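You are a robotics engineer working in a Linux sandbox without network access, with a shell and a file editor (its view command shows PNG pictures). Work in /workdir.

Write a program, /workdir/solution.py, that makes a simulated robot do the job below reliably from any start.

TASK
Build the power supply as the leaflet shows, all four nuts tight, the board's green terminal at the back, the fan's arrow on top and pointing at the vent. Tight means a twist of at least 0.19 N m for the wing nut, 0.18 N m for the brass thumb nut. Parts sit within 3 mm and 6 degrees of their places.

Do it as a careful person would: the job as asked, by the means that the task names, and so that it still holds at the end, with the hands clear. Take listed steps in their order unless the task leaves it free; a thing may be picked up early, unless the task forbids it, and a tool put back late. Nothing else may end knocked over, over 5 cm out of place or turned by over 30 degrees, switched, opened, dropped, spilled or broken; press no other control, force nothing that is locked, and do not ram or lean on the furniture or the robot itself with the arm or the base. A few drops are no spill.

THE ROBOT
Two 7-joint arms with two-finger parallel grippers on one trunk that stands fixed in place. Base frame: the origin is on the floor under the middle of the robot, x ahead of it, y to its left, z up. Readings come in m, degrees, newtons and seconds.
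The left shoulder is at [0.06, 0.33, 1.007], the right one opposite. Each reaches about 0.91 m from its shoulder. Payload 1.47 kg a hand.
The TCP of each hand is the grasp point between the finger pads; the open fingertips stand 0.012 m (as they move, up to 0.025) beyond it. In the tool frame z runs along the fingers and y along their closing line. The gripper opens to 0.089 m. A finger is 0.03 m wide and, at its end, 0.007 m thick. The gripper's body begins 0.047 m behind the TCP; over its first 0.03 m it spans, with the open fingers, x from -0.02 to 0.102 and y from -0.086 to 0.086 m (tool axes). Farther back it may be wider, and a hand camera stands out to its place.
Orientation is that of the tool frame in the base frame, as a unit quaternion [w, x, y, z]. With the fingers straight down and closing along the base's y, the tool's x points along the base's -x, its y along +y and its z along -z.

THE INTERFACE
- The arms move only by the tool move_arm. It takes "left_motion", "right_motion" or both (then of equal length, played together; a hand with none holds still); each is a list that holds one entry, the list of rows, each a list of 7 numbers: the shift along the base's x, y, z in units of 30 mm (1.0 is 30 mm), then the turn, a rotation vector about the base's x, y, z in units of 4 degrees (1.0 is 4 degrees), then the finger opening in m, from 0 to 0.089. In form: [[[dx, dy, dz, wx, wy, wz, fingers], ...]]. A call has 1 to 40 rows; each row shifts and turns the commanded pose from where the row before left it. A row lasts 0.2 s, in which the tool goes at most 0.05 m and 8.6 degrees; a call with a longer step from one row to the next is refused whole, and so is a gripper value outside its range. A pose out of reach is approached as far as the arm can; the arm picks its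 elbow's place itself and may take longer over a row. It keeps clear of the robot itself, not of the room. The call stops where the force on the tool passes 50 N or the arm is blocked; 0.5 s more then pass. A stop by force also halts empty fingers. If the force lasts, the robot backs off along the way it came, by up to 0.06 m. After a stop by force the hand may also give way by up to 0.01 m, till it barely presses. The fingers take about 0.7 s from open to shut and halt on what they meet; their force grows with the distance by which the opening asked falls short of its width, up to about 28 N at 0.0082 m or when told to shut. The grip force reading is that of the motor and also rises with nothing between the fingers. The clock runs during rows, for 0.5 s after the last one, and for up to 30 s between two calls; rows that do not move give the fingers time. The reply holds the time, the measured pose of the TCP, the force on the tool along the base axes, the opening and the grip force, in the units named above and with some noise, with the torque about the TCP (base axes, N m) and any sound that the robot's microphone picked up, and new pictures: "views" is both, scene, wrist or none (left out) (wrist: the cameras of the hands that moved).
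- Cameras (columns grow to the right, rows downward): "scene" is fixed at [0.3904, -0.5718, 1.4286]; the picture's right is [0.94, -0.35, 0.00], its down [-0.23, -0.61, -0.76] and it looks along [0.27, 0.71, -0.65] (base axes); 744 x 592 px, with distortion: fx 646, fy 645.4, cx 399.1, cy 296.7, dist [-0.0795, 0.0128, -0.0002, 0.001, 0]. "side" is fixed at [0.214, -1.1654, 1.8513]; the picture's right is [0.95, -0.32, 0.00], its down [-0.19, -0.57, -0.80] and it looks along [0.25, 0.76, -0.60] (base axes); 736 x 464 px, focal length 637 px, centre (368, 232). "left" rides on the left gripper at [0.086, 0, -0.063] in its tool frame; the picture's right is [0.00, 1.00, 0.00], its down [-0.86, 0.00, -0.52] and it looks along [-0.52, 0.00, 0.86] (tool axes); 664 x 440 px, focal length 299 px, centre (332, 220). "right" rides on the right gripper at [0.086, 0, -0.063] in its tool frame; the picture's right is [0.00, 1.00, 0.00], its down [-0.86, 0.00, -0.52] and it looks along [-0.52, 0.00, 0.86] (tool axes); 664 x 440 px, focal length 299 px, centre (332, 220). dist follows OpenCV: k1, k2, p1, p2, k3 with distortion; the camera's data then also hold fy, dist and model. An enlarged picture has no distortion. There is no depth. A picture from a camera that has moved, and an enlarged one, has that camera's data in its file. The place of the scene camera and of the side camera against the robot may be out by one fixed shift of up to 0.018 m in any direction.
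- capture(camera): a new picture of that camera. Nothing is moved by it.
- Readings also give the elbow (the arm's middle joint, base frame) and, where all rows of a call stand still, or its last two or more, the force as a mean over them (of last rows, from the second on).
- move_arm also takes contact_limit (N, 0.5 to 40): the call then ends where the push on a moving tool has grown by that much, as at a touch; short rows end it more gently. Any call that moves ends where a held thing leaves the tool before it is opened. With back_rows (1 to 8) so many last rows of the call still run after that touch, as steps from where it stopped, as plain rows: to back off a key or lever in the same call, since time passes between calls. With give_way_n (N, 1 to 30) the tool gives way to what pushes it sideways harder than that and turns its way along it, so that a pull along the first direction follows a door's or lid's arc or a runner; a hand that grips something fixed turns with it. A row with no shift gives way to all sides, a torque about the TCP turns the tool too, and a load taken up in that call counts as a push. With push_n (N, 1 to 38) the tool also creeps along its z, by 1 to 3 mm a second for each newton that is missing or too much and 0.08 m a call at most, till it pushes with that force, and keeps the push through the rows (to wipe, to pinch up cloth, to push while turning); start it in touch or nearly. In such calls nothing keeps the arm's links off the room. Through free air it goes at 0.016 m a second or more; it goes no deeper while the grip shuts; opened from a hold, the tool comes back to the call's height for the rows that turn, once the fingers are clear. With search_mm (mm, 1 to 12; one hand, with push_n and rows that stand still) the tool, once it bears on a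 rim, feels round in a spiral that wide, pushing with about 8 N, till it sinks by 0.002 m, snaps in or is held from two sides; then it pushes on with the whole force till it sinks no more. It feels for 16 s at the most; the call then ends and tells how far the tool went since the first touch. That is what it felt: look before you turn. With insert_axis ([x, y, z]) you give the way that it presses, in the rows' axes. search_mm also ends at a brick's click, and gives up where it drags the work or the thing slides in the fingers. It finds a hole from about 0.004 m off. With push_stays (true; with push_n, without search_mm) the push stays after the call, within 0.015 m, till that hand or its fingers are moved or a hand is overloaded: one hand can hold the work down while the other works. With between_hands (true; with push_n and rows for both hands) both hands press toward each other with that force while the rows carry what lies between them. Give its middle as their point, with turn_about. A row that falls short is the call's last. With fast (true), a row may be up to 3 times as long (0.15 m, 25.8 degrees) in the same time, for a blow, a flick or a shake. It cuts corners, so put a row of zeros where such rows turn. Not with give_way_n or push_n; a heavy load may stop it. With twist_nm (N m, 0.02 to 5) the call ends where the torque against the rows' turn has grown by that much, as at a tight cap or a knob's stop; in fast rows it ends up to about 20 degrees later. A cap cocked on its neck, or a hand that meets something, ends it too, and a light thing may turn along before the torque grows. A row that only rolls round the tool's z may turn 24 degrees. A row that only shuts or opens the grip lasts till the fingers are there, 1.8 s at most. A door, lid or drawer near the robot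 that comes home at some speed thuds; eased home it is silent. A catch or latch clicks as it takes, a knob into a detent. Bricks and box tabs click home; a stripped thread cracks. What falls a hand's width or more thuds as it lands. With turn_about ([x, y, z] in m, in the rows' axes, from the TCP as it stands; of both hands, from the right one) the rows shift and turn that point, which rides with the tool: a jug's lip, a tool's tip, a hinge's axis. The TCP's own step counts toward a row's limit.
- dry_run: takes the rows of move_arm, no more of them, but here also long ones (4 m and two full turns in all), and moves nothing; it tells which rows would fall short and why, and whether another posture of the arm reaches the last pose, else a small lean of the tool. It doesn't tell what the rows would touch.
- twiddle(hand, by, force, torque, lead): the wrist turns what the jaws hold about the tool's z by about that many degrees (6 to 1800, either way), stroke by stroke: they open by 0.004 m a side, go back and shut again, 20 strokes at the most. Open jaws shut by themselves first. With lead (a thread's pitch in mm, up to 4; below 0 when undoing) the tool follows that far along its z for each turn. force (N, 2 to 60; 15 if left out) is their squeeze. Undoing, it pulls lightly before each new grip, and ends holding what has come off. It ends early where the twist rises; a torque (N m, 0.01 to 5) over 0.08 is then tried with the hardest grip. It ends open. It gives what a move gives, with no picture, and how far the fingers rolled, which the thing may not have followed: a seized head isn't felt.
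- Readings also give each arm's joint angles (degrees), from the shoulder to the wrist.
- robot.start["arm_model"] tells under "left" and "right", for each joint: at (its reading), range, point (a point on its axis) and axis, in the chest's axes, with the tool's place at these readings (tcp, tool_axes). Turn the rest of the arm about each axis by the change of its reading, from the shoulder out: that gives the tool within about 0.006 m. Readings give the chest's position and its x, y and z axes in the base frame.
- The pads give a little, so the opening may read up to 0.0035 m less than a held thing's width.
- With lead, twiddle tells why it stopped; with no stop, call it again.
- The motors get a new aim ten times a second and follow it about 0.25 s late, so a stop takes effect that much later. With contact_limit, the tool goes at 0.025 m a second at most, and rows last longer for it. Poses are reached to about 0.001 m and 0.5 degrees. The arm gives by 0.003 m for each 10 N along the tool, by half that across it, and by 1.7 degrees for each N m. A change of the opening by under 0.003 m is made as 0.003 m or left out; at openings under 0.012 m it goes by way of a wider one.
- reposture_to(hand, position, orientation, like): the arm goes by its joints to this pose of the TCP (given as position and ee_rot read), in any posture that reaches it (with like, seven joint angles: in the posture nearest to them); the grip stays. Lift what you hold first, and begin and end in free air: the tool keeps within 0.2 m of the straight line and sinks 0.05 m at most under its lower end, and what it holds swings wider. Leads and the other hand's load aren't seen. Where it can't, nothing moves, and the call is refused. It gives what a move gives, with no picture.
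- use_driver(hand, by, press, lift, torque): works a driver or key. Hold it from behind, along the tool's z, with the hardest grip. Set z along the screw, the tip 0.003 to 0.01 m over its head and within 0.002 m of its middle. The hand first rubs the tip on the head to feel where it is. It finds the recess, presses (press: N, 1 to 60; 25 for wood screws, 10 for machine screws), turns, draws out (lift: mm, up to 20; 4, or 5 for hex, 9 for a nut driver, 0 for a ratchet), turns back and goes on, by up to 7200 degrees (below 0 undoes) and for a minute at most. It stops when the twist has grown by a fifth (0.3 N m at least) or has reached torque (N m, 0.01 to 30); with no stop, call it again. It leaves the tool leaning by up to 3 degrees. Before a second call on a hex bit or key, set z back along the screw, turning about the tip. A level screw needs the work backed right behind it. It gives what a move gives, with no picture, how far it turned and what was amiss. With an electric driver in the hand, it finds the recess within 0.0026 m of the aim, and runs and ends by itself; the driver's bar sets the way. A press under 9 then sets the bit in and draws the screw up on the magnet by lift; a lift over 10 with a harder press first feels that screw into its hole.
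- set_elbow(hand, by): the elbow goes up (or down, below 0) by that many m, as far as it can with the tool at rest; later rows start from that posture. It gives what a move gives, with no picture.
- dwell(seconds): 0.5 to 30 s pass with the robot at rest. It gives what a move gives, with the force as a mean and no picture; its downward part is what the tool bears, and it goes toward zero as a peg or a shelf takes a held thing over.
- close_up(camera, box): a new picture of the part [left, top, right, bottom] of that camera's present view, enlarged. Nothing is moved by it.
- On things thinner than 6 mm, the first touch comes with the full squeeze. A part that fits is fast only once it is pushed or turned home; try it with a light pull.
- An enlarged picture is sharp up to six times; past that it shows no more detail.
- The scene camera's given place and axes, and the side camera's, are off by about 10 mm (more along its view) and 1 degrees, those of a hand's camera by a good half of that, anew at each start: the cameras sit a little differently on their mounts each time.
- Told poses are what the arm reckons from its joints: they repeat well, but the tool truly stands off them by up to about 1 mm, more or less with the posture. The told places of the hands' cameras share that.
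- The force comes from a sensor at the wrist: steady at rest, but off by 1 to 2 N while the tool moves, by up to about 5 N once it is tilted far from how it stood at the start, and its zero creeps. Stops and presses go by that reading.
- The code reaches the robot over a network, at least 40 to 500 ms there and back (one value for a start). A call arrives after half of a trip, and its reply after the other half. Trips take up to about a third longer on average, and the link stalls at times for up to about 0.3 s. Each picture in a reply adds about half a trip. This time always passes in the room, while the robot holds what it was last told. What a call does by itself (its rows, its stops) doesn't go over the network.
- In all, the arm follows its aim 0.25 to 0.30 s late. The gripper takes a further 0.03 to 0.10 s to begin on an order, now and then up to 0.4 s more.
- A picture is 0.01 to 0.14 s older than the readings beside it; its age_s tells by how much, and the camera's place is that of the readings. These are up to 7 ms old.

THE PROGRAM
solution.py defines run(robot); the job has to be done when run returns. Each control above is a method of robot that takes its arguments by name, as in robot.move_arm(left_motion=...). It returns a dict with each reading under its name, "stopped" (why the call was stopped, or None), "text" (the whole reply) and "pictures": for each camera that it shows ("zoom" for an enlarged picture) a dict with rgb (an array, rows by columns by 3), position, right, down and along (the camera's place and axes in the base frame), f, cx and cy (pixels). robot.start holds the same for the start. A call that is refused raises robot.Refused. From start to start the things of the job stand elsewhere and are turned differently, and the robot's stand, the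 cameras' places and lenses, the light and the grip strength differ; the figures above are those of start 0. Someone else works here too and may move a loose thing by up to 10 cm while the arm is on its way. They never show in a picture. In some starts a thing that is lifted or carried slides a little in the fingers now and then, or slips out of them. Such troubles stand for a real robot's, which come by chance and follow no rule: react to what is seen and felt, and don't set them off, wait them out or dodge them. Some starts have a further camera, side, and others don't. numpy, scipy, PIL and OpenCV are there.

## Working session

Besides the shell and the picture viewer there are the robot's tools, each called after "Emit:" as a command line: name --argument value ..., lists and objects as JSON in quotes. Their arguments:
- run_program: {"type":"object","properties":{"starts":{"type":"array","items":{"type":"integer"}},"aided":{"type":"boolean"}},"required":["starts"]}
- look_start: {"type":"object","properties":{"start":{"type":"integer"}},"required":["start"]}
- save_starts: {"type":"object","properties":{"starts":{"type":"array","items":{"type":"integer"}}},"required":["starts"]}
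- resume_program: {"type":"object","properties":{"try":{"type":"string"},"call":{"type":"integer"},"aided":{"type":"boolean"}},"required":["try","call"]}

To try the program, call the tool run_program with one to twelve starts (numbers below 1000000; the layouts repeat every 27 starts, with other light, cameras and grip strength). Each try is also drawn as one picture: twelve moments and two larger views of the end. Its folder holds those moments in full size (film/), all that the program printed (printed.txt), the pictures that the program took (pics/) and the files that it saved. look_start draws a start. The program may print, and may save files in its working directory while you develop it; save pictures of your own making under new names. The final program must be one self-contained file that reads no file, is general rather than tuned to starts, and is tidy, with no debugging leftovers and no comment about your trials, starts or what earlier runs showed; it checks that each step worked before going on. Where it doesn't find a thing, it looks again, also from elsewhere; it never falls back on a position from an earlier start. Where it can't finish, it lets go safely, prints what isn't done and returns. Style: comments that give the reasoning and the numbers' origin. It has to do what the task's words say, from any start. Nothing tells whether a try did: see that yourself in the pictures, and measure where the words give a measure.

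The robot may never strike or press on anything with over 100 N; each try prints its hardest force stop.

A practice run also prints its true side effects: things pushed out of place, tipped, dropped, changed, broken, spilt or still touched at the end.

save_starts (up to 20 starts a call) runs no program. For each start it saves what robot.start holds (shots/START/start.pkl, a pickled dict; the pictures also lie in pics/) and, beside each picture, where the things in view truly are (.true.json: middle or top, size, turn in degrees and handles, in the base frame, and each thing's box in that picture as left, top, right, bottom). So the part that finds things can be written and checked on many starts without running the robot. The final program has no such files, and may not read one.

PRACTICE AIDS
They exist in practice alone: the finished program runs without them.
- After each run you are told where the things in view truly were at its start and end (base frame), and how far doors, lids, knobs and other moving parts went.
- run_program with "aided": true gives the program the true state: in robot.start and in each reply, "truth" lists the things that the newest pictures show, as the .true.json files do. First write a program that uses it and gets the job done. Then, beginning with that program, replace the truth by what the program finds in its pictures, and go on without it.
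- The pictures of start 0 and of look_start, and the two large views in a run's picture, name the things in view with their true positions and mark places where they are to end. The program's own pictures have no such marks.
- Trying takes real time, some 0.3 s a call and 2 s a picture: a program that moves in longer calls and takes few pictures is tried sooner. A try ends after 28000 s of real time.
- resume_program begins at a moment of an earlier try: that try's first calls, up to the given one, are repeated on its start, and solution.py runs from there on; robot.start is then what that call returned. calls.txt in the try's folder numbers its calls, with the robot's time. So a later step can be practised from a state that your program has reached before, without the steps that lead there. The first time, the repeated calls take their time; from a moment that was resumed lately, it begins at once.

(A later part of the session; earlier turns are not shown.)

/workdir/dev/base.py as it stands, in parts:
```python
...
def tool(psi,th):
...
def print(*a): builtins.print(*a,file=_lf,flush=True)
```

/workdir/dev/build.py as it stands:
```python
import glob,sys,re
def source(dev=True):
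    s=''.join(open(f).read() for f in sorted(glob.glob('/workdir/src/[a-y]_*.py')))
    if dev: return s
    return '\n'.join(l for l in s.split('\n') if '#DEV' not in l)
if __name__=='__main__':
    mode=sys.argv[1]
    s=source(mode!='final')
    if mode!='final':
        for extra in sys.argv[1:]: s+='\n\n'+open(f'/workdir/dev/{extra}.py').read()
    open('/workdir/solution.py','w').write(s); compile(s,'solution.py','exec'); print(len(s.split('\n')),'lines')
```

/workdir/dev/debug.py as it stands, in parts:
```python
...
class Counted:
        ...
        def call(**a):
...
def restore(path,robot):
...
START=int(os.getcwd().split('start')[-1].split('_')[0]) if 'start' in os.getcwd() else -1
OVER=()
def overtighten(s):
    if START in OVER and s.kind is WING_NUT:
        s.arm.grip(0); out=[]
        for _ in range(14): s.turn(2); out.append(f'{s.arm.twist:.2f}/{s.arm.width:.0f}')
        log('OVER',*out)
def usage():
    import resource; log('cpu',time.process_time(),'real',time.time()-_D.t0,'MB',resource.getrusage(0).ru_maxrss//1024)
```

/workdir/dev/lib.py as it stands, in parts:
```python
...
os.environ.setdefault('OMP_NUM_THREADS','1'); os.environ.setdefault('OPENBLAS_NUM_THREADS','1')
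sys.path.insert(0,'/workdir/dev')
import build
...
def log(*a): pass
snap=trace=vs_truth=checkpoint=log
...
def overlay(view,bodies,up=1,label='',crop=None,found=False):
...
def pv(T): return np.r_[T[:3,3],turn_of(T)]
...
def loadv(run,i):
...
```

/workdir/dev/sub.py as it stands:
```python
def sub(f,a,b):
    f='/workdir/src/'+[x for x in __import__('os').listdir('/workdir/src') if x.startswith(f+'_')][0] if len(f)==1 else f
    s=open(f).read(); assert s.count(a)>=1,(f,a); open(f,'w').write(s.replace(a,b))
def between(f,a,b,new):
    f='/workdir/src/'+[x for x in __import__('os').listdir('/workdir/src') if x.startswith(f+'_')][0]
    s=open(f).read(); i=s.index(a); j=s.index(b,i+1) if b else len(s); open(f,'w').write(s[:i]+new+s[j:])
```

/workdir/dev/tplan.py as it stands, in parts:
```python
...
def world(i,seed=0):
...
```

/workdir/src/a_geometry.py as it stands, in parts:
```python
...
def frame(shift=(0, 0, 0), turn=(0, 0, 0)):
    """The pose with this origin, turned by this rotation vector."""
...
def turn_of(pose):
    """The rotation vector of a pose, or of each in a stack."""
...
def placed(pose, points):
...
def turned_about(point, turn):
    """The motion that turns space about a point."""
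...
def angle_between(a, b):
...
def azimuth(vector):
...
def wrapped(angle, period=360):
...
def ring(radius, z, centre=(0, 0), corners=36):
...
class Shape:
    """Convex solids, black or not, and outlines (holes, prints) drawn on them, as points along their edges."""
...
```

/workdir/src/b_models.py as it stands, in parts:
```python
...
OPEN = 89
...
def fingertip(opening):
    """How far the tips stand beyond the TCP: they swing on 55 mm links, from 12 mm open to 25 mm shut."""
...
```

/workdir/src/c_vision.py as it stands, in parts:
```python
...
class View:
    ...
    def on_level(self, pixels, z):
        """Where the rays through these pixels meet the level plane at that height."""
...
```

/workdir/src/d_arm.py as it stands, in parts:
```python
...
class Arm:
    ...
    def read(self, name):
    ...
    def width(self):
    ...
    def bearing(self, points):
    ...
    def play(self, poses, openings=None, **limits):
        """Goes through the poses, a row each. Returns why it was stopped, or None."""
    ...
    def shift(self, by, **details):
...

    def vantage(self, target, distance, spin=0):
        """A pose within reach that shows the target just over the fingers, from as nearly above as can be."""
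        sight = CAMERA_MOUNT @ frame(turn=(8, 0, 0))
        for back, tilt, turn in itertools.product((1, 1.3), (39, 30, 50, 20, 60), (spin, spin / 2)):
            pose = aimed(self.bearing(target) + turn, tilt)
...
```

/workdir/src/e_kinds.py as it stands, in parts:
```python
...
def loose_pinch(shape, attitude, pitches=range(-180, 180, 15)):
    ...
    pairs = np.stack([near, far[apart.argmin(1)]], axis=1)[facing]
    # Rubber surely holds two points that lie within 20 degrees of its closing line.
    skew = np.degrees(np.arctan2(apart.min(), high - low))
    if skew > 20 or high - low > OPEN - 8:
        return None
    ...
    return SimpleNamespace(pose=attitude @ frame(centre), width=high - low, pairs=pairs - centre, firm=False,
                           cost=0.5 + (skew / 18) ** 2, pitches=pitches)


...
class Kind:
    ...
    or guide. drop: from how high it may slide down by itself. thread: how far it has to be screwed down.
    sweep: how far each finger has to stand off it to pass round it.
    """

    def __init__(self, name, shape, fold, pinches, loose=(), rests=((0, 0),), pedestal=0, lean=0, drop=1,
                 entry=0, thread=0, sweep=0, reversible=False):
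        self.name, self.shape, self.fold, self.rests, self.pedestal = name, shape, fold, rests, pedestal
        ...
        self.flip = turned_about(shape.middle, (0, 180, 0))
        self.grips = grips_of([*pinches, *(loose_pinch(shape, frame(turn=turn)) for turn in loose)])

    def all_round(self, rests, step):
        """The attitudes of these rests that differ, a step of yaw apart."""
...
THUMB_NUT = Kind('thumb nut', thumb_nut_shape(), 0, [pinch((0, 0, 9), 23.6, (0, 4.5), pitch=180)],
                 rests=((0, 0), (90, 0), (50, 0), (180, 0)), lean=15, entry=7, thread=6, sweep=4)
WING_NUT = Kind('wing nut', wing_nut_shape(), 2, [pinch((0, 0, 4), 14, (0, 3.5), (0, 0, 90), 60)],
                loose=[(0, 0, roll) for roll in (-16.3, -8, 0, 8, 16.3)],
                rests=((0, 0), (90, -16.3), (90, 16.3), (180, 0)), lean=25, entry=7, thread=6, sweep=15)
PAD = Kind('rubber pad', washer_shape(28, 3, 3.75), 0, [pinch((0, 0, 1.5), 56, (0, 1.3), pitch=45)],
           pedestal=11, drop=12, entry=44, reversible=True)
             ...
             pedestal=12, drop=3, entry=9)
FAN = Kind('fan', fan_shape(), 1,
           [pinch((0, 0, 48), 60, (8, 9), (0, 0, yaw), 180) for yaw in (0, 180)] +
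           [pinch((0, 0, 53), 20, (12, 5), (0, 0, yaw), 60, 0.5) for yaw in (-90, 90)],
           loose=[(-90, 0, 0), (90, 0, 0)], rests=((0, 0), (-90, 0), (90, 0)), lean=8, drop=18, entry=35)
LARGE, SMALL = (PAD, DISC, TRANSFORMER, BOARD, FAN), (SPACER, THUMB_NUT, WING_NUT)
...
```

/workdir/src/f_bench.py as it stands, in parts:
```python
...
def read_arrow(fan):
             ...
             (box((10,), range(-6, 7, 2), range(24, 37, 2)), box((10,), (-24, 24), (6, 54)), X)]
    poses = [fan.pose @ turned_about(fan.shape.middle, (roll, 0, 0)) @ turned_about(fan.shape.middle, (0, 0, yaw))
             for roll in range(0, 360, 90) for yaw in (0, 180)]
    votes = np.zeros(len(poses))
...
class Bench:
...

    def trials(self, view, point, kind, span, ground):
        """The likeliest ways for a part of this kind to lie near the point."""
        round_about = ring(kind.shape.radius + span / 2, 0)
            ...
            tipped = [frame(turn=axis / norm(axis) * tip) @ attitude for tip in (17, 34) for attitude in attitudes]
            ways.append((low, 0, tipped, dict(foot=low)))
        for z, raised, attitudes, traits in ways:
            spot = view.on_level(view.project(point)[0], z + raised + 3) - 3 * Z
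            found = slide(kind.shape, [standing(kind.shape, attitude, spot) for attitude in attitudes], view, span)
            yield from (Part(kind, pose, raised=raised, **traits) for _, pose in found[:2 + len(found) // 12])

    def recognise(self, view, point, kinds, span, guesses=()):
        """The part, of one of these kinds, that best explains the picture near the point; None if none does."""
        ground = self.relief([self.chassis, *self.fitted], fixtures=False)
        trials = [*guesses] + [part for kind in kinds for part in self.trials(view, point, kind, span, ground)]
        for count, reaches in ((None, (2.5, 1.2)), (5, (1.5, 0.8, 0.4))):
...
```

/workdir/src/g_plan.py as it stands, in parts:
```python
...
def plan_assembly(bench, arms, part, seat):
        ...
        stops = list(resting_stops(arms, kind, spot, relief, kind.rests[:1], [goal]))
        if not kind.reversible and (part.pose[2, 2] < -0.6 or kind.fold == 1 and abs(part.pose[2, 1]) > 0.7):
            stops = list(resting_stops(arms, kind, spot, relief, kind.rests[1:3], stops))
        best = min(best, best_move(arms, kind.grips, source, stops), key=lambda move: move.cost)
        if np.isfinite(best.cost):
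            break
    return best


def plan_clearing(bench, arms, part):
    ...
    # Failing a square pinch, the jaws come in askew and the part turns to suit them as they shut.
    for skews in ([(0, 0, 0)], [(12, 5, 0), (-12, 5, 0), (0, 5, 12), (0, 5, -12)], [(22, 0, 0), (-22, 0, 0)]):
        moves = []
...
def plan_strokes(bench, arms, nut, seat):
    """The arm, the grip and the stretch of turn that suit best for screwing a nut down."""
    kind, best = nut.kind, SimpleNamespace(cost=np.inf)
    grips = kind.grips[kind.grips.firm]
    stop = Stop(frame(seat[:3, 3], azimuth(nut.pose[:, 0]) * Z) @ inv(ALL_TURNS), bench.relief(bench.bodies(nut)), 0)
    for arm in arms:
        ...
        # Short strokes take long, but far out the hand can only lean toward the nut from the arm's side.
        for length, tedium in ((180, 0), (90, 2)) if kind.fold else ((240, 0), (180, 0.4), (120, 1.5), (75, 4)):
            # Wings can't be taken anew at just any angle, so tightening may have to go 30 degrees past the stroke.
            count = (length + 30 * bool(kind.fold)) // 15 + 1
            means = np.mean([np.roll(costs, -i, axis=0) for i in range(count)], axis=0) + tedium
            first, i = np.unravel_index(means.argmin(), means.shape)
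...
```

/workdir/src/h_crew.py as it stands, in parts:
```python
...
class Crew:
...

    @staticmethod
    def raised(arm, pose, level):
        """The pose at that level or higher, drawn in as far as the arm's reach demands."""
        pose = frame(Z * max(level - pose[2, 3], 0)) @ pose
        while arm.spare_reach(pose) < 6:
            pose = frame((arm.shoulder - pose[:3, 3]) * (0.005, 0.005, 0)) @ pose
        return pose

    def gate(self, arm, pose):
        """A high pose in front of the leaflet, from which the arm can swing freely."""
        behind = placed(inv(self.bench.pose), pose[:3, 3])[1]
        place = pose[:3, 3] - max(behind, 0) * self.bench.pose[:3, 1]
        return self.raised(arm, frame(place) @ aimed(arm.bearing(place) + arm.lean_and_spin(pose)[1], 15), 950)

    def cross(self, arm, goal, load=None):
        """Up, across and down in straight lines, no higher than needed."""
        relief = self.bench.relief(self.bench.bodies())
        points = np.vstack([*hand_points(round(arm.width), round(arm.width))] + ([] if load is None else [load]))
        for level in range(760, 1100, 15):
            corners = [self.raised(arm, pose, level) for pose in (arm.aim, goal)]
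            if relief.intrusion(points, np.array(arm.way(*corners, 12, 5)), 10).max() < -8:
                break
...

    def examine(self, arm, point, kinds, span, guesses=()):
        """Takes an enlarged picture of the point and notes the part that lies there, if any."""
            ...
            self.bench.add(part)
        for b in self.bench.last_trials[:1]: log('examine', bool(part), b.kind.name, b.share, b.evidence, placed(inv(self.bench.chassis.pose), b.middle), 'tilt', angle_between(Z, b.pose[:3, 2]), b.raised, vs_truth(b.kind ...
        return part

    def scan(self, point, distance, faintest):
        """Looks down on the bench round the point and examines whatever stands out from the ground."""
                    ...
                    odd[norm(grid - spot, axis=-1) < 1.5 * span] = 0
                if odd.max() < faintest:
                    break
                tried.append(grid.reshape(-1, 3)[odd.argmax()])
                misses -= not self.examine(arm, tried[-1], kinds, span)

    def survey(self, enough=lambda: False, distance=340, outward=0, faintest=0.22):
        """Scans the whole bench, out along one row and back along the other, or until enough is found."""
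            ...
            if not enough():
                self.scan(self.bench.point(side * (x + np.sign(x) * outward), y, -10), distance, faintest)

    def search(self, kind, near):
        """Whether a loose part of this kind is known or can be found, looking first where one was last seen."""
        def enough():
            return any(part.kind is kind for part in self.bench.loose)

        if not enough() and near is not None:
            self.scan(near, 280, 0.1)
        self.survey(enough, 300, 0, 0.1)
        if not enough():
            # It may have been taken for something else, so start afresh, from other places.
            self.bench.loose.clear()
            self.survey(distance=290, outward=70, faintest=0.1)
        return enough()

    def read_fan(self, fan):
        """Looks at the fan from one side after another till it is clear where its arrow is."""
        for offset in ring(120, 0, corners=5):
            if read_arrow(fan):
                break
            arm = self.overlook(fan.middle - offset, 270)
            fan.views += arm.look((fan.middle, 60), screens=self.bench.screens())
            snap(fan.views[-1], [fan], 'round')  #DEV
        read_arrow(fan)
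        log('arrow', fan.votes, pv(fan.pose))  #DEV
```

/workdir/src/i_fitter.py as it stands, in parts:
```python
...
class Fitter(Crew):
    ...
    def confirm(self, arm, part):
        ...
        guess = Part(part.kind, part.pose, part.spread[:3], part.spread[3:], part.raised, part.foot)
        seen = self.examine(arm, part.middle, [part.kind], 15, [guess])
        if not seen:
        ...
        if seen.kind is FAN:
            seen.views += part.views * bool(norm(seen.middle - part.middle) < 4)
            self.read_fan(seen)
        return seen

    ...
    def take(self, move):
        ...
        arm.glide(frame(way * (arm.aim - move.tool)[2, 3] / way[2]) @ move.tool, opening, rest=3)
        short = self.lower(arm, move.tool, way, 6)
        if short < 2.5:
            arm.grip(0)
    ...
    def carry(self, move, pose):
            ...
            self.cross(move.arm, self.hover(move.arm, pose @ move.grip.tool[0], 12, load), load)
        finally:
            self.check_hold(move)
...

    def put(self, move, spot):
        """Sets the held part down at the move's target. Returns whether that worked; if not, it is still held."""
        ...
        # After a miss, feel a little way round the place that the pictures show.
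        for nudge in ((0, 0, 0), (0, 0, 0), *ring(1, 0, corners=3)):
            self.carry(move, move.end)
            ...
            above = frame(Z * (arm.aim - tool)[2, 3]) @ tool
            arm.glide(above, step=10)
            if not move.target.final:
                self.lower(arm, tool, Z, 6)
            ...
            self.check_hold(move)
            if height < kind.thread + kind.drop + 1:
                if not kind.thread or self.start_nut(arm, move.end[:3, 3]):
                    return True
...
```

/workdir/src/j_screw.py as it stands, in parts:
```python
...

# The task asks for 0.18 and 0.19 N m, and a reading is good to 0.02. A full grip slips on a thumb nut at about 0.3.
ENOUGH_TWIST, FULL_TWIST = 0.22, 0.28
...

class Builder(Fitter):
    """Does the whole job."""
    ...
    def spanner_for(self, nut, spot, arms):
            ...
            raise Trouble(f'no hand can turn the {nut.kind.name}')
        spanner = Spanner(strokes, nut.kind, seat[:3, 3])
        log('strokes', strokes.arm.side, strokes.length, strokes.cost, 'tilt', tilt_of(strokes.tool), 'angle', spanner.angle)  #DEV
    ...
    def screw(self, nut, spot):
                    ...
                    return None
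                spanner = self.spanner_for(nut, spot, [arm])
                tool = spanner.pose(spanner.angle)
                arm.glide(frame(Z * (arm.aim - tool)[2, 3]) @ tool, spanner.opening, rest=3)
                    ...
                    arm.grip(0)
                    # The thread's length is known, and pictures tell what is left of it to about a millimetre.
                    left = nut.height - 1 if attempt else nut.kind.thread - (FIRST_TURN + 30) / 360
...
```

View /tmp/m.png

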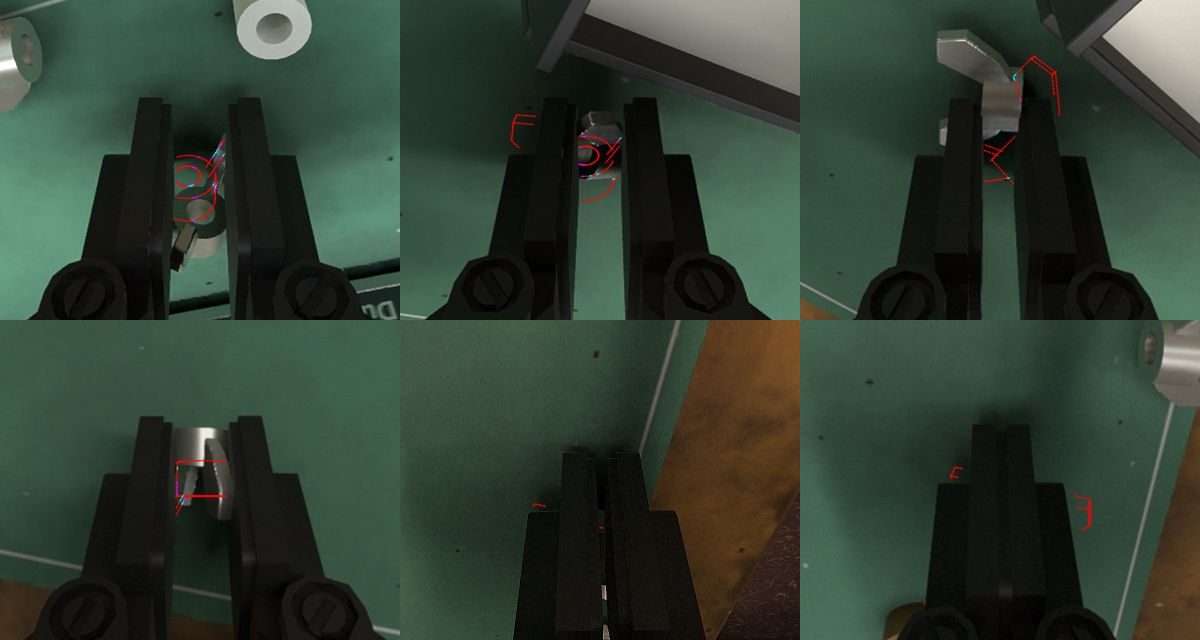

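```bash
cd /workdir; cp -r src /tmp/src16; cat > /tmp/e.py <<'EOF'
import sys; sys.path.insert(0,'/workdir/dev')
from sub import *
# kinds
sub('e',"""    # Rubber surely holds two points that lie within 20 degrees of its closing line.
    skew = np.degrees(np.arctan2(apart.min(), high - low))
    if skew > 20 or high - low > OPEN - 8:""","""    # The pads' friction is about 0.3, which holds two points that lie up to 17 degrees off the closing line.
    skew = np.degrees(np.arctan2(apart.min(), high - low))
    if skew > 17 or high - low > OPEN - 8:""")
sub('e',"cost=0.5 + (skew / 18) ** 2","cost=0.5 + (skew / 7) ** 2")
sub('e',"""    sweep: how far each finger has to stand off it to pass round it.
""","""    key: the pinch by which it is screwed. sweep: how far each finger has to stand off that to pass round it.
""")
sub('e',"entry=0, thread=0, sweep=0, reversible=False):","entry=0, thread=0, key=None, sweep=0, reversible=False):")
sub('e',"""for turn in loose)])
""","""for turn in loose)])
        self.keys = grips_of([key], depths=(5,))
""")
sub('e',"lean=15, entry=7, thread=6, sweep=4)","lean=15, entry=7, thread=6,\n                 key=pinch((0, 0, 8), 23.6, (0, 4), pitch=45), sweep=4)")
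sub('e',"(-16.3, -8, 0, 8, 16.3)],","(-16.3, -10, -7, 0, 7, 10, 16.3)],")
sub('e',"lean=25, entry=7, thread=6, sweep=15)","lean=25, entry=7, thread=6,\n                key=pinch((0, 0, 15.5), 3, (11, 2), (0, 0, 90), 30), sweep=21)")
sub('e',"""           loose=[(-90, 0, 0), (90, 0, 0)], rests""","""           loose=[(-90, 0, 0), (90, 0, 0)], rests""")
sub('e',"""           [pinch((0, 0, 53), 20, (12, 5), (0, 0, yaw), 60, 0.5) for yaw in (-90, 90)],""",
"""           [pinch(placed(edge, (0, 0, 53)), 20, (12, 5), turn_of(edge @ frame(turn=yaw * Z)), 60, 0.5)
            for edge in FAN_ROLLS for yaw in (-90, 90)],""")
sub('e',"FAN = Kind('fan'","FAN_ROLLS = [turned_about((0, 0, 30), roll * X) for roll in range(0, 360, 90)]\nFAN = Kind('fan'")
# bench
sub('f',"""    poses = [fan.pose @ turned_about(fan.shape.middle, (roll, 0, 0)) @ turned_about(fan.shape.middle, (0, 0, yaw))
             for roll in range(0, 360, 90) for yaw in (0, 180)]""","""    poses = [fan.pose @ roll @ frame(turn=yaw * Z) for roll in FAN_ROLLS for yaw in (0, 180)]""")
sub('f',"""    def trials(self, view, point, kind, span, ground):
        \"\"\"The likeliest ways for a part of this kind to lie near the point.\"\"\"""","""    @staticmethod
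    def trials(view, point, kind, span, ground, anyhow):
        \"\"\"The likeliest ways for a part of this kind to lie near the point: in one of its rests, or anyhow.\"\"\"""")
sub('f',"""            ways.append((low, 0, tipped, dict(foot=low)))
""","""            ways.append((low, 0, tipped, dict(foot=low)))
        if anyhow:
            foot = float(ground.height(point, -4))
            rests = itertools.product(range(18, 180, 18), range(0, 360 // (kind.fold or 360), 20))
            ways = [(foot, 0, kind.all_round(rests, 20), dict(foot=foot))]
""")
sub('f',"found[:2 + len(found) // 12])","found[:min(2 + len(found) // 12, 40)])")
sub('f',"def recognise(self, view, point, kinds, span, guesses=()):","def recognise(self, view, point, kinds, span, guesses=(), anyhow=False):")
sub('f',"trials = [*guesses] + [part for kind in kinds for part in self.trials(view, point, kind, span, ground)]","trials = [*guesses] + [part for kind in kinds for part in self.trials(view, point, kind, span, ground, anyhow)]")
# plan
sub('g',"""        if not kind.reversible and (part.pose[2, 2] < -0.6 or kind.fold == 1 and abs(part.pose[2, 1]) > 0.7):
            stops = list(resting_stops(arms, kind, spot, relief, kind.rests[1:3], stops))
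        best = min(best, best_move(arms, kind.grips, source, stops), key=lambda move: move.cost)
""","""        best = min(best, best_move(arms, kind.grips, source, stops), key=lambda move: move.cost)
        if np.isinf(best.cost) and not kind.reversible and (part.pose[2, 2] < -0.4 or kind is FAN):
            stops = list(resting_stops(arms, kind, spot, relief, kind.rests[1:3], stops))
            best = best_move(arms, kind.grips, source, stops)
""")
sub('g',"""    for skews in ([(0, 0, 0)], [(12, 5, 0), (-12, 5, 0), (0, 5, 12), (0, 5, -12)], [(22, 0, 0), (-22, 0, 0)]):""",
"""    for skews in ([(0, 0, 0), (0, 5, 0), (0, -5, 0)], [(12, 5, 0), (-12, 5, 0), (0, 5, 12), (0, 5, -12)],
                  [(22, 0, 0), (-22, 0, 0)]):""")
sub('g',"""    kind, best = nut.kind, SimpleNamespace(cost=np.inf)
    grips = kind.grips[kind.grips.firm]
""","""    kind, grips, best = nut.kind, nut.kind.keys, SimpleNamespace(cost=np.inf)
""")
# arm
sub('d',"def vantage(self, target, distance, spin=0):","def vantage(self, target, distance, spin=0, tilts=(39, 30, 50, 20, 60)):")
sub('d',"shows the target just over the fingers, from as nearly above as can be.","shows the target just over the fingers; a tilt of 39 looks straight down.")
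sub('d',"itertools.product((1, 1.3), (39, 30, 50, 20, 60), (spin, spin / 2))","itertools.product((1, 1.3), tilts, (spin, spin / 2))")
# crew
between('h',"    def examine(","        for b in self.bench.last_trials",'''    def examine(self, arm, point, kinds, span, guesses=(), stray=None):
        """Takes an enlarged picture of the point and notes the part that lies there, if any.

        stray: a kind of which one may have fallen, and may lean on something in any attitude.
        """
        radius = max(kind.shape.radius for kind in kinds) + span
        view, = arm.look((point, radius), screens=self.bench.screens())
        part = self.bench.recognise(view, point, kinds, span, guesses)
        if not part and stray in kinds:
            part = self.bench.recognise(view, point, [stray], span, anyhow=True)
        if part:
            part.views = [view] * (part.kind is FAN)
            self.bench.add(part)
''')
sub('h',"def scan(self, point, distance, faintest):","def scan(self, point, distance, stray):")
sub('h',"if odd.max() < faintest:","if odd.max() < (0.1 if stray else 0.22):")
sub('h',"self.examine(arm, tried[-1], kinds, span)","self.examine(arm, tried[-1], kinds, span, stray=stray)")
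sub('h',"outward=0, faintest=0.22):","outward=0, stray=None):")
sub('h',"y, -10), distance, faintest)","y, -10), distance, stray)")
between('h',"    def search(",None,'''    def search(self, kind, near):
        """Whether a loose part of this kind is known or can be found, looking first where one was last seen."""
        bench = self.bench

        def enough():
            return any(part.kind is kind for part in bench.loose)

        if near is not None and sum(part.kind is kind for part in bench.loose + bench.fitted) < len(dict(STEPS)[kind]):
            self.scan(near, 280, kind)
        self.survey(enough, 300, 0, kind)
        if not enough():
            # It may have been taken for something else, so start afresh, from other places.
            bench.loose.clear()
            self.survey(distance=290, outward=70, stray=kind)
        return enough()

    def read_fan(self, fan):
        """Looks at one narrow side of the fan after another till it is clear where its arrow is."""
        normals = [(fan.pose @ roll)[:3, 2] for roll in FAN_ROLLS]
        for normal in sorted((normal for normal in normals if abs(normal[2]) < 0.7), key=lambda normal: normal[0]):
            if read_arrow(fan):
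                break
            for arm in sorted(self.arms, key=lambda arm: arm is not self.working):
                # An upright hand looks back at a far side, a hand that is tipped forward looks on at a near one.
                spin = wrapped(azimuth(normal) - arm.bearing(fan.middle))
                spin, tilts = (spin, (5, 15)) if abs(spin) < 110 else (wrapped(spin + 180), (70, 62))
                if (pose := arm.vantage(fan.middle, 240, spin, tilts)) is not None:
                    self.travel(arm, self.hover(arm, pose, 0))
                    fan.views += arm.look((fan.middle, 60), screens=self.bench.screens())
                    snap(fan.views[-1], [fan], 'round')  #DEV
                    break
        read_arrow(fan)
        log('arrow', fan.votes, pv(fan.pose))  #DEV
''')
# fitter
sub('i',"seen = self.examine(arm, part.middle, [part.kind], 15, [guess])","seen = self.examine(arm, part.middle, [part.kind], 15, [guess], part.kind)")
sub('i',"""            seen.views += part.views * bool(norm(seen.middle - part.middle) < 4)
            self.read_fan(seen)
""","""            seen.views += part.views * bool(norm(seen.middle - part.middle) < 5)
            if not read_arrow(seen) and part.views and len(seen.views) == 1:
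                raise Trouble('the fan has been moved')
""")
sub('i',"""        short = self.lower(arm, move.tool, way, 6)
""","""        # A loose pinch often lies so low that the fingertips had better brush the ground.
        deeper = 0 if move.grip.firm[0] else 1
        short = self.lower(arm, frame(-deeper * way) @ move.tool, way, 6) - deeper
""")
between('i',"    @staticmethod\n    def start_nut","    def put(",'''    @staticmethod
    def start_nut(arm, axis, free):
        """Gives a nut on its stud a first turn. Returns whether it then withstands a light pull."""
        def turn(start, by):
            arm.play([turned_about(axis, -angle * Z) @ start for angle in np.linspace(0, by, 7)])

        if arm.read('ft_force')[2] < free + 2:
            arm.shift(-2 * Z, step=0.7, contact_limit=3)
        turn(frame(-0.7 * Z) @ arm.pose, FIRST_TURN)
        pressed = arm.read('ft_force')[2] - free  #DEV
        # The arm gives by half a millimetre for each newton, so this pulls with about 5 N if the thread has caught.
        rest = arm.pose
        arm.glide(frame(2.5 * Z) @ rest, rest=2)
        holds = arm.read('ft_force')[2] < free - 2
        log('start nut', holds, pressed, arm.read('ft_force')[2] - free)  #DEV
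        arm.glide(rest)
        if not holds:
            turn(rest, -FIRST_TURN)
        return holds

''')
sub('i',"*ring(1, 0, corners=3)):","*ring(1.3, 0, corners=5)[[0, 2, 4, 1, 3]]):")
sub('i',"""            arm.glide(above, step=10)
""","""            arm.glide(above, step=10, rest=2)
            free = arm.read('ft_force')[2]
""")
sub('i',"self.start_nut(arm, move.end[:3, 3]):","self.start_nut(arm, move.end[:3, 3] + nudge, free):")
sub('i',"if height < kind.thread + kind.drop + 1:","if height < 1.2 * kind.thread + kind.drop + 1:")
# screw
between('j',"# The task asks for","class Builder",'''# The task asks for 0.18 and 0.19 N m, and a reading is good to 0.02. A full grip slips on a thumb nut at 0.2 to 0.3.
SLIGHT_TWIST, ENOUGH_TWIST, FULL_TWIST = 0.08, 0.21, 0.3


class Spanner:
    """A hand that turns one nut in strokes. Angles count clockwise from the start of a stroke."""

    def __init__(self, strokes, nut, axis):
        self.arm, self.tool, self.length = strokes.arm, strokes.tool, strokes.length
        self.kind, self.axis, self.opening = nut.kind, axis, strokes.width + 2 * nut.kind.sweep
        self.angle, self.height = strokes.angle if nut.kind.fold else 0, nut.height

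    def pose(self, angle):
        return frame(Z * max(self.height, 0)) @ turned_about(self.axis, -angle * Z) @ self.tool

    def arc(self, by, pitch):
        """Rows that turn by this much. One that only rolls the tool may turn 24 degrees, any other 8.6."""
        count = 1 + int(abs(by) / (23 if self.tool[2, 2] < -0.9999 else 8.4))
        for _ in range(count):
            self.angle += by / count
            self.height -= pitch * by / count / 360
            yield self.pose(self.angle)

    def turn(self, by, **limits):
        """Turns the nut and follows it down its thread, whose pitch is 1 mm."""
        halfway = self.angle + by / 2
        stopped = self.arm.play(list(self.arc(by, 1)), **limits)
        if stopped:
            angle = halfway - turn_of(self.arm.pose @ inv(self.pose(halfway)))[2]
            self.angle, self.height = angle, self.height + (self.angle - angle) / 360
        return stopped

    def take_anew(self):
        """Opens, goes back to where the nut can be gripped again and shuts."""
        arm = self.arm
        # The robot's own aim sinks a little each time that the fingers let go.
        arm.aim = frame(0.5 * Z * (arm.pose - arm.aim)[2, 3]) @ arm.aim
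        rows = [arm.aim] * (2 if self.kind.fold else 1) + list(self.arc(-min(self.angle, self.length), 0))
        if arm.play(rows + rows[-1:] * 2, [self.opening] * (len(rows) + 1) + [0]) or arm.width < 1:
            raise Trouble(f'the fingers lost the {self.kind.name}')

    def run_down(self, height):
        """Turns the free-running nut quickly, down to this height or till it resists."""
        # With a leaning tool, the force's error of 2 N shows as a twist that grows along the stroke.
        limit = 0.17 + 0.012 * angle_between(self.tool[:3, 2], -Z)
        while self.height > height + 0.01:
            if self.angle > self.length - 0.1:
                self.take_anew()
            if self.turn(min(self.length - self.angle, 360 * (self.height - height)), twist_nm=limit):
                log('RESISTS', self.height)  #DEV
                return

    def tighten(self):
        """Turns on in steps, for two turns at most, till the nut is tight. Returns the greatest twist."""
        arm = self.arm
        if not self.kind.fold:
            self.take_anew()
        arm.grip(arm.width + 10)
        zero = np.mean([arm.twist] + [arm.call('dwell', seconds=0.5) or arm.twist for _ in range(2)])
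        arm.grip(0)
        twists, lowest = [0], self.height - 2
        # The jaws slip round a thumb nut, biting hardest every 30 degrees; 25 steps under load pass two such places.
        while max(twists) < FULL_TWIST and self.height > lowest and np.sum(np.array(twists) > SLIGHT_TWIST) < 25:
            near = max(twists[-6:]) > SLIGHT_TWIST
            end = self.length + 30 * bool(self.kind.fold and near)
            if self.angle > end - 0.1:
                self.take_anew()
            # On its seat, the twist grows by about 0.013 N m a degree.
            self.turn(min(2 if near else 15, end - self.angle))
            twist = arm.twist - zero
            if twist > max(*twists, ENOUGH_TWIST):
                arm.call('dwell', seconds=0.5)
                twist = (twist + arm.twist - zero) / 2
            twists.append(twist)
        log('tighten', self.kind.name, 'grip', arm.read('gripper_force'), arm.width, 'height', self.height, 'max', max(twists), 'n', len(twists), *(round(100 * t) for t in twists[-40:]))  #DEV
        return max(twists)


''')
sub('j',"spanner = Spanner(strokes, nut.kind, seat[:3, 3])","spanner = Spanner(strokes, nut, seat[:3, 3])")
sub('j',"""                spanner = self.spanner_for(nut, spot, [arm])
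""","""                # The thread's length is known; pictures tell what is left of it only to a millimetre.
                if not attempt:
                    nut.height = nut.kind.thread - FIRST_TURN / 360
                spanner = self.spanner_for(nut, spot, [arm])
""")
between('j',"                    # The thread's length is known, and pictures","                finally:","""                    spanner.run_down(1 if attempt else 0.1)
                    twist = spanner.tighten()
                    twist = overtighten(spanner) or twist  #DEV
""")
sub('/workdir/dev/debug.py',open('/workdir/dev/debug.py').read().split('OVER=()\n')[1].split('def usage')[0],'''def overtighten(s):
    if START in OVER:
        out=[]; z=s.arm.twist
        for _ in range(18): s.turn(-2); out.append(round(100*s.arm.twist))
        log('UNDO',z,*out)
        return s.tighten()
''')
EOF
python /tmp/e.py; cat /tmp/s.py; sed -n 1,30p dev/lib.py | cut -c1-200
```

```text
import sys; sys.path.insert(0,'/workdir/dev')
from tplan import *
for i in map(int,sys.argv[1:]):
    arms,B=world(i); out=f'{i}:'; t0=time.process_time()
    for k,seats in STEPS:
        for s in seats:
            seat=B.chassis.pose@frame(s); part=[p for p in B.loose if p.kind is k][0]
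            B.loose.remove(part); part.pose=seat; B.fitted.append(part)
            if k.thread:
                m=plan_strokes(B,arms,part,seat)
                out+=f" | {m.arm.side[0]} c{m.cost:.1f} L{m.length} t{-tilt(m.tool)}" if m else ' FAIL'
    print(out,f'[{time.process_time()-t0:.0f}s]')
import sys,pickle,time,os,glob,json
os.environ.setdefault('OMP_NUM_THREADS','1'); os.environ.setdefault('OPENBLAS_NUM_THREADS','1')
sys.path.insert(0,'/workdir/dev')
import build
for _f in sorted(glob.glob('/workdir/src/[a-y]_*.py')): exec(compile(open(_f).read(),_f,'exec'))
from mont import mont
def log(*a): pass
snap=trace=vs_truth=checkpoint=log
np.set_printoptions(precision=2,suppress=True,linewidth=170)
def overlay(view,bodies,up=1,label='',crop=None,found=False):
    im=cv2.resize(view.rgb[...,::-1],None,fx=up,fy=up,interpolation=cv2.INTER_CUBIC); allp=[]
    for b in bodies:
        m=view.match(b,0.6)
        if not m: continue
        px=m.found-m.normals*m.offsets[:,None]; allp.append(px)
        q=m.clarity*np.exp(-(m.offsets/m.reach)**2)
        for p,n,c in zip(px,m.normals,q):
            t=n[::-1]*(1,-1)*2; a=((p+.5)*up-.5+t)*16; bb=((p+.5)*up-.5-t)*16
            cv2.line(im,tuple(int(x) for x in a),tuple(int(x) for x in bb),(0,0,255) if c<.3 else (255,0,255) if c<.6 else (255,255,0),1,cv2.LINE_AA,4)
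    if crop and allp:
        P=np.vstack(allp)*up; c=(P.min(0)+P.max(0))/2; r=(P.max(0)-P.min(0)).max()*crop/2+4
        s=400/(2*r); im=cv2.warpAffine(im,np.array([[s,0,200-s*c[0]],[0,s,200-s*c[1]]]),(400,400),flags=cv2.INTER_AREA if s<1 else cv2.INTER_LINEAR)
    elif crop: im=cv2.resize(im,(400,400))
    cv2.putText(im,label,(4,18),0,0.55,(0,0,255),2)
    return im
def told(p):
    T=np.eye(4); T[:3,:3]=Rotation.from_matrix(np.c_[p['right'],p['down'],p['along']]).as_matrix(); T[:3,3]=np.array(p['position'])*1000; return T
def load_old(run,mode='cam'):
    L=pickle.load(open(f'/workdir/runs/{run}/log.pkl','rb')); mounts={h:Estimate(CAMERA_MOUNT,8,0.7) for h in('left','right')}; V=[]; last=None
    for i,e in enumerate(L):
```

```bash
cd /workdir; sed -i 's/part.pose=seat; B.fitted/part.pose=seat@frame(turn=Z*np.random.rand()*360*bool(k.thread)); B.fitted/' /tmp/s.py; cp /tmp/s.py dev/tstroke.py; (python dev/tstroke.py $(seq 0 26) > /tmp/p0; python dev/tplan.py $(seq 0 11) > /tmp/p1 ) & python dev/tplan.py $(seq 12 26) > /tmp/p2; wait; cat /tmp/p0 | sed 's/ t0//g; s/ \[.*//' ; cat /tmp/p1 /tmp/p2; grep -n -A14 'def loadv' dev/lib.py | cut -c1-220
```

```text
0: FAIL | l c2.4 L120 | l c0.7 L180 | l c0.9 L180
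1: | r c2.4 L240 | r c1.2 L240 | l c3.4 L90 t15 | r c0.9 L180
2: FAIL | r c2.3 L180 t-15 | l c0.6 L180 | l c0.7 L180
3: FAIL | l c1.5 L240 | l c0.7 L180 | l c0.8 L180
4: FAIL | l c1.5 L240 | l c0.7 L180 | l c0.8 L180
5: FAIL | l c1.6 L240 | l c0.8 L180 | l c1.1 L180
6: | l c3.3 L120 | l c1.4 L240 | l c0.6 L180 | l c0.6 L180
7: | l c1.9 L240 | l c2.1 L120 | l c0.6 L180 | l c0.6 L180
8: | r c3.8 L120 | r c1.2 L240 | l c0.7 L180 | l c1.2 L180
9: FAIL | r c1.1 L240 | l c0.6 L180 | l c0.7 L180
10: FAIL | l c2.0 L120 | l c0.6 L180 | l c0.6 L180
11: | r c2.2 L240 | l c2.4 L120 | l c0.7 L180 | l c0.8 L180
12: | l c2.0 L240 | l c1.4 L240 | l c0.6 L180 | l c0.6 L180
13: FAIL | l c2.3 L180 t-15 | l c0.6 L180 | l c0.7 L180
14: | l c3.8 L120 | l c1.5 L240 | l c0.6 L180 | l c0.6 L180
15: | l c2.0 L240 | l c2.1 L180 t-15 | l c0.6 L180 | l c0.6 L180
16: | l c3.2 L120 | l c1.5 L240 | l c0.6 L180 | l c0.6 L180
17: FAIL | l c2.3 L180 t-15 | l c0.6 L180 | l c0.7 L180
18: FAIL | r c2.4 L120 | l c5.3 L90 t30 | r c3.5 L90 t15
19: | l c6.6 L75 t30 | r c1.4 L240 | l c0.6 L180 | l c0.7 L180
20: | r c1.8 L240 | r c2.2 L180 t-15 | r c0.6 L180 | r c0.6 L180
21: FAIL | l c2.2 L180 t-15 | l c0.6 L180 | l c0.6 L180
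22: FAIL | l c2.3 L180 t-15 | l c0.6 L180 | l c0.6 L180
23: | r c2.1 L240 | r c2.4 L120 | l c0.7 L180 | r c0.6 L180
24: FAIL | r c2.8 L120 | l c3.4 L90 t15 | l c5.4 L90 t30
25: | r c6.0 L75 | r c2.3 L180 t-15 | l c3.4 L90 t15 | r c0.8 L180
26: | r c1.9 L240 | l c2.5 L120 | l c0.8 L180 | r c0.8 L180
0: fan r7(31,45)r3(15,15) [8s]
1: thu *r16(0,0)l7(45,-30)r2(15,15) thu *r16(0,0)l8(45,-30)l2(15,15) [18s]
2: win *l16(0,0)r13(0,65)l3(15,15) [15s]
3: win *l20(10,10)r13(0,65)l3(15,15) fan *r26(55,55)l9(45,-37)r3(15,15) [10s]
4: spa *l21(30,30)l4(30,30) fan r7(30,30)l4(30,30) [9s]
5: spa r7(45,45) boa r9(15,15)l3(15,15) win *l15(5,5)l13(0,65)l3(15,15) win *l16(0,0)r13(0,65)l3(15,15) fan r7(15,15)l4(30,30) [19s]
6: spa *r14(0,0)r9(60,-10)l2(15,15) fan l7(30,30)l3(15,15) [14s]
7: spa *l19(20,20)r9(60,-10)l2(15,15) spa *r18(0,0)l2(0,0) thu l7(45,-30)l1(15,15) [14s]
8: spa r7(30,30) win *l15(0,0)r13(0,65)l3(15,15) [14s]
9: [6s]
10: win *l16(0,0)r13(0,65)l2(15,15) fan r9(45,-37)l3(15,15) [15s]
11: spa *r16(0,0)r2(0,0) [7s]
12: win *l19(0,0)r13(0,65)l3(15,15) [10s]
13: spa *r24(30,30)l3(15,15) spa r10(60,-10)l2(15,15) fan *r24(45,45)l4(0,0) [8s]
14: spa r8(60,60) fan r6(15,15)r3(15,15) [9s]
15: spa *l19(20,20)l2(15,15) win *l16(0,0)l13(0,65)l3(15,15) [12s]
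16: spa *r19(20,20)r9(60,-10)l2(15,15) [11s]
17: spa l10(60,60) thu *r14(5,5)r7(45,-30)l1(15,15) fan r7(15,15)l3(15,15) [16s]
18: [4s]
19: thu *l14(5,5)l7(45,-30)l1(15,15) [13s]
20: spa r9(60,-10)r2(0,0) win *l19(0,0)l13(0,65)r3(0,0) [11s]
21: spa FA*r14(25,25)*r23(35,35)l3(30,30) [11s]
22: fan r6(30,30)l3(15,15) [9s]
23: fan r12(0,0)l8(60,-30)r2(15,15) [22s]
24: spa *r15(0,0)r4(30,30) [5s]
25: win l19(2,30)l13(0,65)r3(15,15) [16s]
26: win *l17(10,10)l13(0,65)r3(15,15) fan r8(-3,15) [9s]
100:def loadv(run,i):
101-    e=pickle.load(open(f'/workdir/runs/{run}/dbg/{i:03d}.pkl','rb'))
102-    v=View(dict(rgb=cv2.imdecode(e['jpg'],1),f=e['f'],cx=e['c'][0],cy=e['c'][1]),e['tool'],Estimate(e['slack'],.5,.1),Estimate(e['mount'],6,.6),[(fingers(round(e['width'])),e['tool'])]); return v,e
```

```bash
cd /workdir; python - <<'EOF'
import sys; sys.path.insert(0,'/workdir/dev')
from sub import *
sub('e',"depths=(5,))","depths=(0.5, 2, 3.5, 5))")
sub('g',"(120, 1.5), (75, 4)):","(120, 1.5), (75, 4), (45, 9)):")
sub('g',"""        for length, tedium in ((180, 0), (90, 2)) if kind.fold else ((240, 0), (180, 0.4), (120, 1.5), (75, 4), (45, 9)):
""","""        for length in (180, 90) if kind.fold else (240, 180, 120, 75, 45):
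""")
sub('g',"axis=0) + tedium","axis=0) + 400 / length")
EOF
python dev/tstroke.py 0 2 3 4 5 9 10 13 17 18 21 22 24 25| sed 's/ t0//g; s/ \[.*//'; cat > /tmp/w.py <<'EOF'
import sys; sys.path.insert(0,'/workdir/dev')
from tplan import *
arms,B=world(9); part=[p for p in B.loose if p.kind is WING_NUT][0]
print(pv(part.pose), placed(part.pose,part.shape.points)[:,2].min())
g=WING_NUT.grips; g=g[~g.firm]
st=Stop(WING_NUT.alike(part.pose),B.relief(B.bodies(part)),taking=True)
c,l=st.table(arms[1],g); tools=st.poses[:,None]@g.tool
sl=np.degrees(np.arcsin(abs(tools[...,2,1]))).round(); vert=abs(tools[...,2,0])<.05
for s in np.unique(sl[vert]):
    m=vert&(sl==s); tot=(c+g.cost)[m]; li=l[m]
    print(s,tot.min().round(2),g.width[np.nonzero(m)[1][0]].round(2),'lifts',np.unique(li.round(1))[:5],'gripcost',np.unique(np.broadcast_to(g.cost,c.shape)[m].round(1))[:4])
m=plan(B,arms,part,B.seat((-22,0,37))); print(m.cost,m.tool[2,:],m.grip.cost,(m.end@m.grip.tool[0])[2])
EOF
python /tmp/w.py
```

```text
0: | l c8.0 L75 t30 | l c4.3 L120 | l c2.9 L180 | l c3.2 L180
2: | l c7.2 L120 t30 | r c4.1 L180 t-15 | l c2.8 L180 | l c2.9 L180
3: | l c8.0 L75 t30 | l c3.2 L240 | l c2.9 L180 | l c3.0 L180
4: | l c8.0 L75 t30 | l c3.2 L240 | l c2.9 L180 | l c3.0 L180
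5: | l c10.4 L75 t30 | l c3.3 L240 | l c3.0 L180 | l c3.3 L180
9: | r c3.6 L240 | r c2.9 L240 | l c2.8 L180 | l c2.9 L180
10: | l c8.0 L75 t15 | r c2.8 L240 | l c2.8 L180 | l c2.8 L180
13: | l c8.1 L75 t15 | l c4.1 L180 t-15 | l c2.8 L180 | l c2.9 L180
17: | l c6.8 L120 t30 | l c4.2 L120 | l c2.8 L180 | l c2.9 L180
18: | r c8.0 L75 t30 | r c2.9 L240 | l c7.5 L90 t30 | r c5.9 L90 t15
21: | l c8.0 L75 t15 | l c3.0 L240 | l c2.8 L180 | l c2.8 L180
22: | l c8.1 L75 t15 | l c4.1 L180 t-15 | l c2.8 L180 | l c2.9 L180
24: | r c11.6 L45 t30 | r c4.6 L120 | l c5.9 L90 t15 | l c7.5 L90 t30
25: | r c3.6 L240 | r c2.9 L240 | l c5.8 L90 t15 | r c3.0 L180
[433.69 120.7  751.5   87.27  53.17 -63.08] 743.8072176351195
14.566772939815904 [ -0.09  -0.28  -0.96 772.56] [3.41] [  0.91   0.    -0.42 776.86]
```

```bash
cd /workdir; sed -i 's/^print(pv(part.pose).*/part.pose=standing(part.shape,frame(turn=(0,0,30))@frame(turn=(0,90,0))@frame(turn=(0,0,16.3)),B.point(-200,-150,-8))/' /tmp/w.py; python /tmp/w.py
```

```text
0.0 inf 34.87 lifts [ 0.  13.6 13.7 16.1 16.2] gripcost [3.3 3.4 3.5 3.6]
6.0 inf 35.43 lifts [ 0.  13.5 13.6 14.1 14.3] gripcost [1.2 1.3 1.4 1.5]
9.0 inf 35.58 lifts [ 0.  12.9 13.1 13.9 14. ] gripcost [0.7 0.8 0.9 1. ]
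16.0 inf 35.6 lifts [ 0.  13.1 14.1 14.8 15.1] gripcost [0.6 0.7 0.8 0.9]
23.0 inf 35.58 lifts [ 0.  16.9 17.  18.3 18.4] gripcost [0.7 0.8 0.9 1. ]
26.0 inf 35.43 lifts [ 0.  19.1 21.7 21.8 23.5] gripcost [1.2 1.3 1.4 1.5]
33.0 inf 34.87 lifts [0.] gripcost [3.3 3.4 3.5 3.6]Traceback (most recent call last):
  File "/tmp/w.py", line 12, in <module>
    m=plan(B,arms,part,B.seat((-22,0,37))); print(m.cost,m.tool[2,:],m.grip.cost,(m.end@m.grip.tool[0])[2])
                                                  ^^^^^^
AttributeError: 'NoneType' object has no attribute 'cost'
```

```bash
cd /workdir; sed -i 's/B.point(-200,-150,-8))/B.point(0,-150,-8)); B.loose=[part]/' /tmp/w.py; python /tmp/w.py
```

```text
0.0 4.68 34.87 lifts [0.  2.1 2.2 6.1 6.2] gripcost [3.3 3.4 3.5 3.6]
6.0 inf 35.43 lifts [0.  0.8 0.9 2.8 2.9] gripcost [1.2 1.3 1.4 1.5]
9.0 inf 35.58 lifts [0.  0.9 1.  2.3 2.5] gripcost [0.7 0.8 0.9 1. ]
16.0 inf 35.6 lifts [0.  2.5 3.5 4.4 5.9] gripcost [0.6 0.7 0.8 0.9]
23.0 inf 35.58 lifts [0.  7.7 7.8 9.1 9.2] gripcost [0.7 0.8 0.9 1. ]
26.0 inf 35.43 lifts [ 0.  10.4 10.5 12.2 12.3] gripcost [1.2 1.3 1.4 1.5]
33.0 inf 34.87 lifts [0.] gripcost [3.3 3.4 3.5 3.6]
12.838732774843344 [  0.     0.    -1.   776.42] [3.81] [  0.91   0.12  -0.41 781.35]
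```

```bash
cd /workdir; python - <<'EOF'
import sys; sys.path.insert(0,'/workdir/dev')
from sub import *
between('g',"    tip = fingertip(width)\n    rim","    rest = Shape(","""    rim = [(x, 0) for x in np.linspace(-13.3, 13.3, 6)] + [(x, up) for x in (-15.8, 15.8) for up in range(3, 41, 6)]
    rib = [(0, 11)] + [(x, up) for x in (-7.8, 7.8) for up in range(11, 45, 6)]
    layers = [(rim, width, 0), (rib, opening, 14)]
    layers += [(rim, apart, 7) for apart in np.linspace(width, opening, 2 + int(opening - width) // 12)]
    tips = [(x, apart / 2 + out, fingertip(apart) - up) for outline, apart, out in layers for x, up in outline]
""")
EOF
python /tmp/w.py | tail -8; cat > /tmp/a.py <<'EOF'
import sys; sys.path.insert(0,'/workdir/dev')
from lib import *
exec(open('/workdir/dev/debug.py').read().split('def _named')[1].split('START=')[0].join(['def _named','']))
_D=SimpleNamespace()
run='016_start1'; ck=sorted(glob.glob(f'/workdir/runs/{run}/ck/*.pkl'),key=os.path.getmtime)[-1]; f=restore(ck,None); B=f.bench
T=np.array([635,-36,763.]); ims=[]
for i in (72,77,79,95,99,73,78,83,97,100):
    v,e=loadv(run,i); v.screens+=B.screens(); p=v.on_level(v.size/2,763); t=time.process_time()
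    P=B.recognise(v,p,[WING_NUT],12,anyhow=True); b=B.last_trials[0]
    print(i,bool(P),round(b.share,2),round(b.evidence),b.middle,round(angle_between(Z,b.pose[:3,2])),round(time.process_time()-t,1)); ims.append(overlay(v,[b],crop=1.6))
cv2.imwrite('/tmp/m.png',cv2.resize(np.hstack(ims[:5]),None,fx=.7,fy=.7))
EOF
python /tmp/a.py
```

```text
0.0 4.68 34.87 lifts [0.  2.1 2.2 6.1 6.2] gripcost [3.3 3.4 3.5 3.6]
6.0 2.94 35.43 lifts [0.  0.3 0.4 2.2 2.4] gripcost [1.2 1.3 1.4 1.5]
9.0 2.88 35.58 lifts [0.  0.2 1.5 1.7 3.5] gripcost [0.7 0.8 0.9 1. ]
16.0 inf 35.6 lifts [0.  1.5 2.4 3.4 4.8] gripcost [0.6 0.7 0.8 0.9]
23.0 inf 35.58 lifts [0.  6.7 6.8 8.1 8.2] gripcost [0.7 0.8 0.9 1. ]
26.0 inf 35.43 lifts [ 0.   9.4  9.5 11.2 11.3] gripcost [1.2 1.3 1.4 1.5]
33.0 inf 34.87 lifts [0.] gripcost [3.3 3.4 3.5 3.6]
10.76479293510186 [  0.    -0.16  -0.99 779.79] [1.47] [  0.91   0.05  -0.42 783.13]
72 True 0.84 59 [633.73 -36.99 772.02] 36 5.0
77 True 0.83 63 [634.41 -36.55 771.63] 36 5.0
79 True 0.85 63 [634.44 -36.46 771.97] 36 5.2
95 True 0.8 49 [633.78 -36.69 771.92] 36 5.1
99 False 0.43 5 [614.26 -44.88 779.19] 113 5.1
73 False 0.41 3 [843.92 -92.07 756.25] 112 5.0
78 False 0.4 1 [ 844.04 -107.18  750.83] 39 5.2
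83 False 0.22 -25 [675.3  318.36 757.93] 129 5.4
97 False 0.23 -19 [507.34 110.19 758.92] 129 5.3
100 False 0.37 -1 [ 671.84 -370.52  763.63] 49 5.2
```

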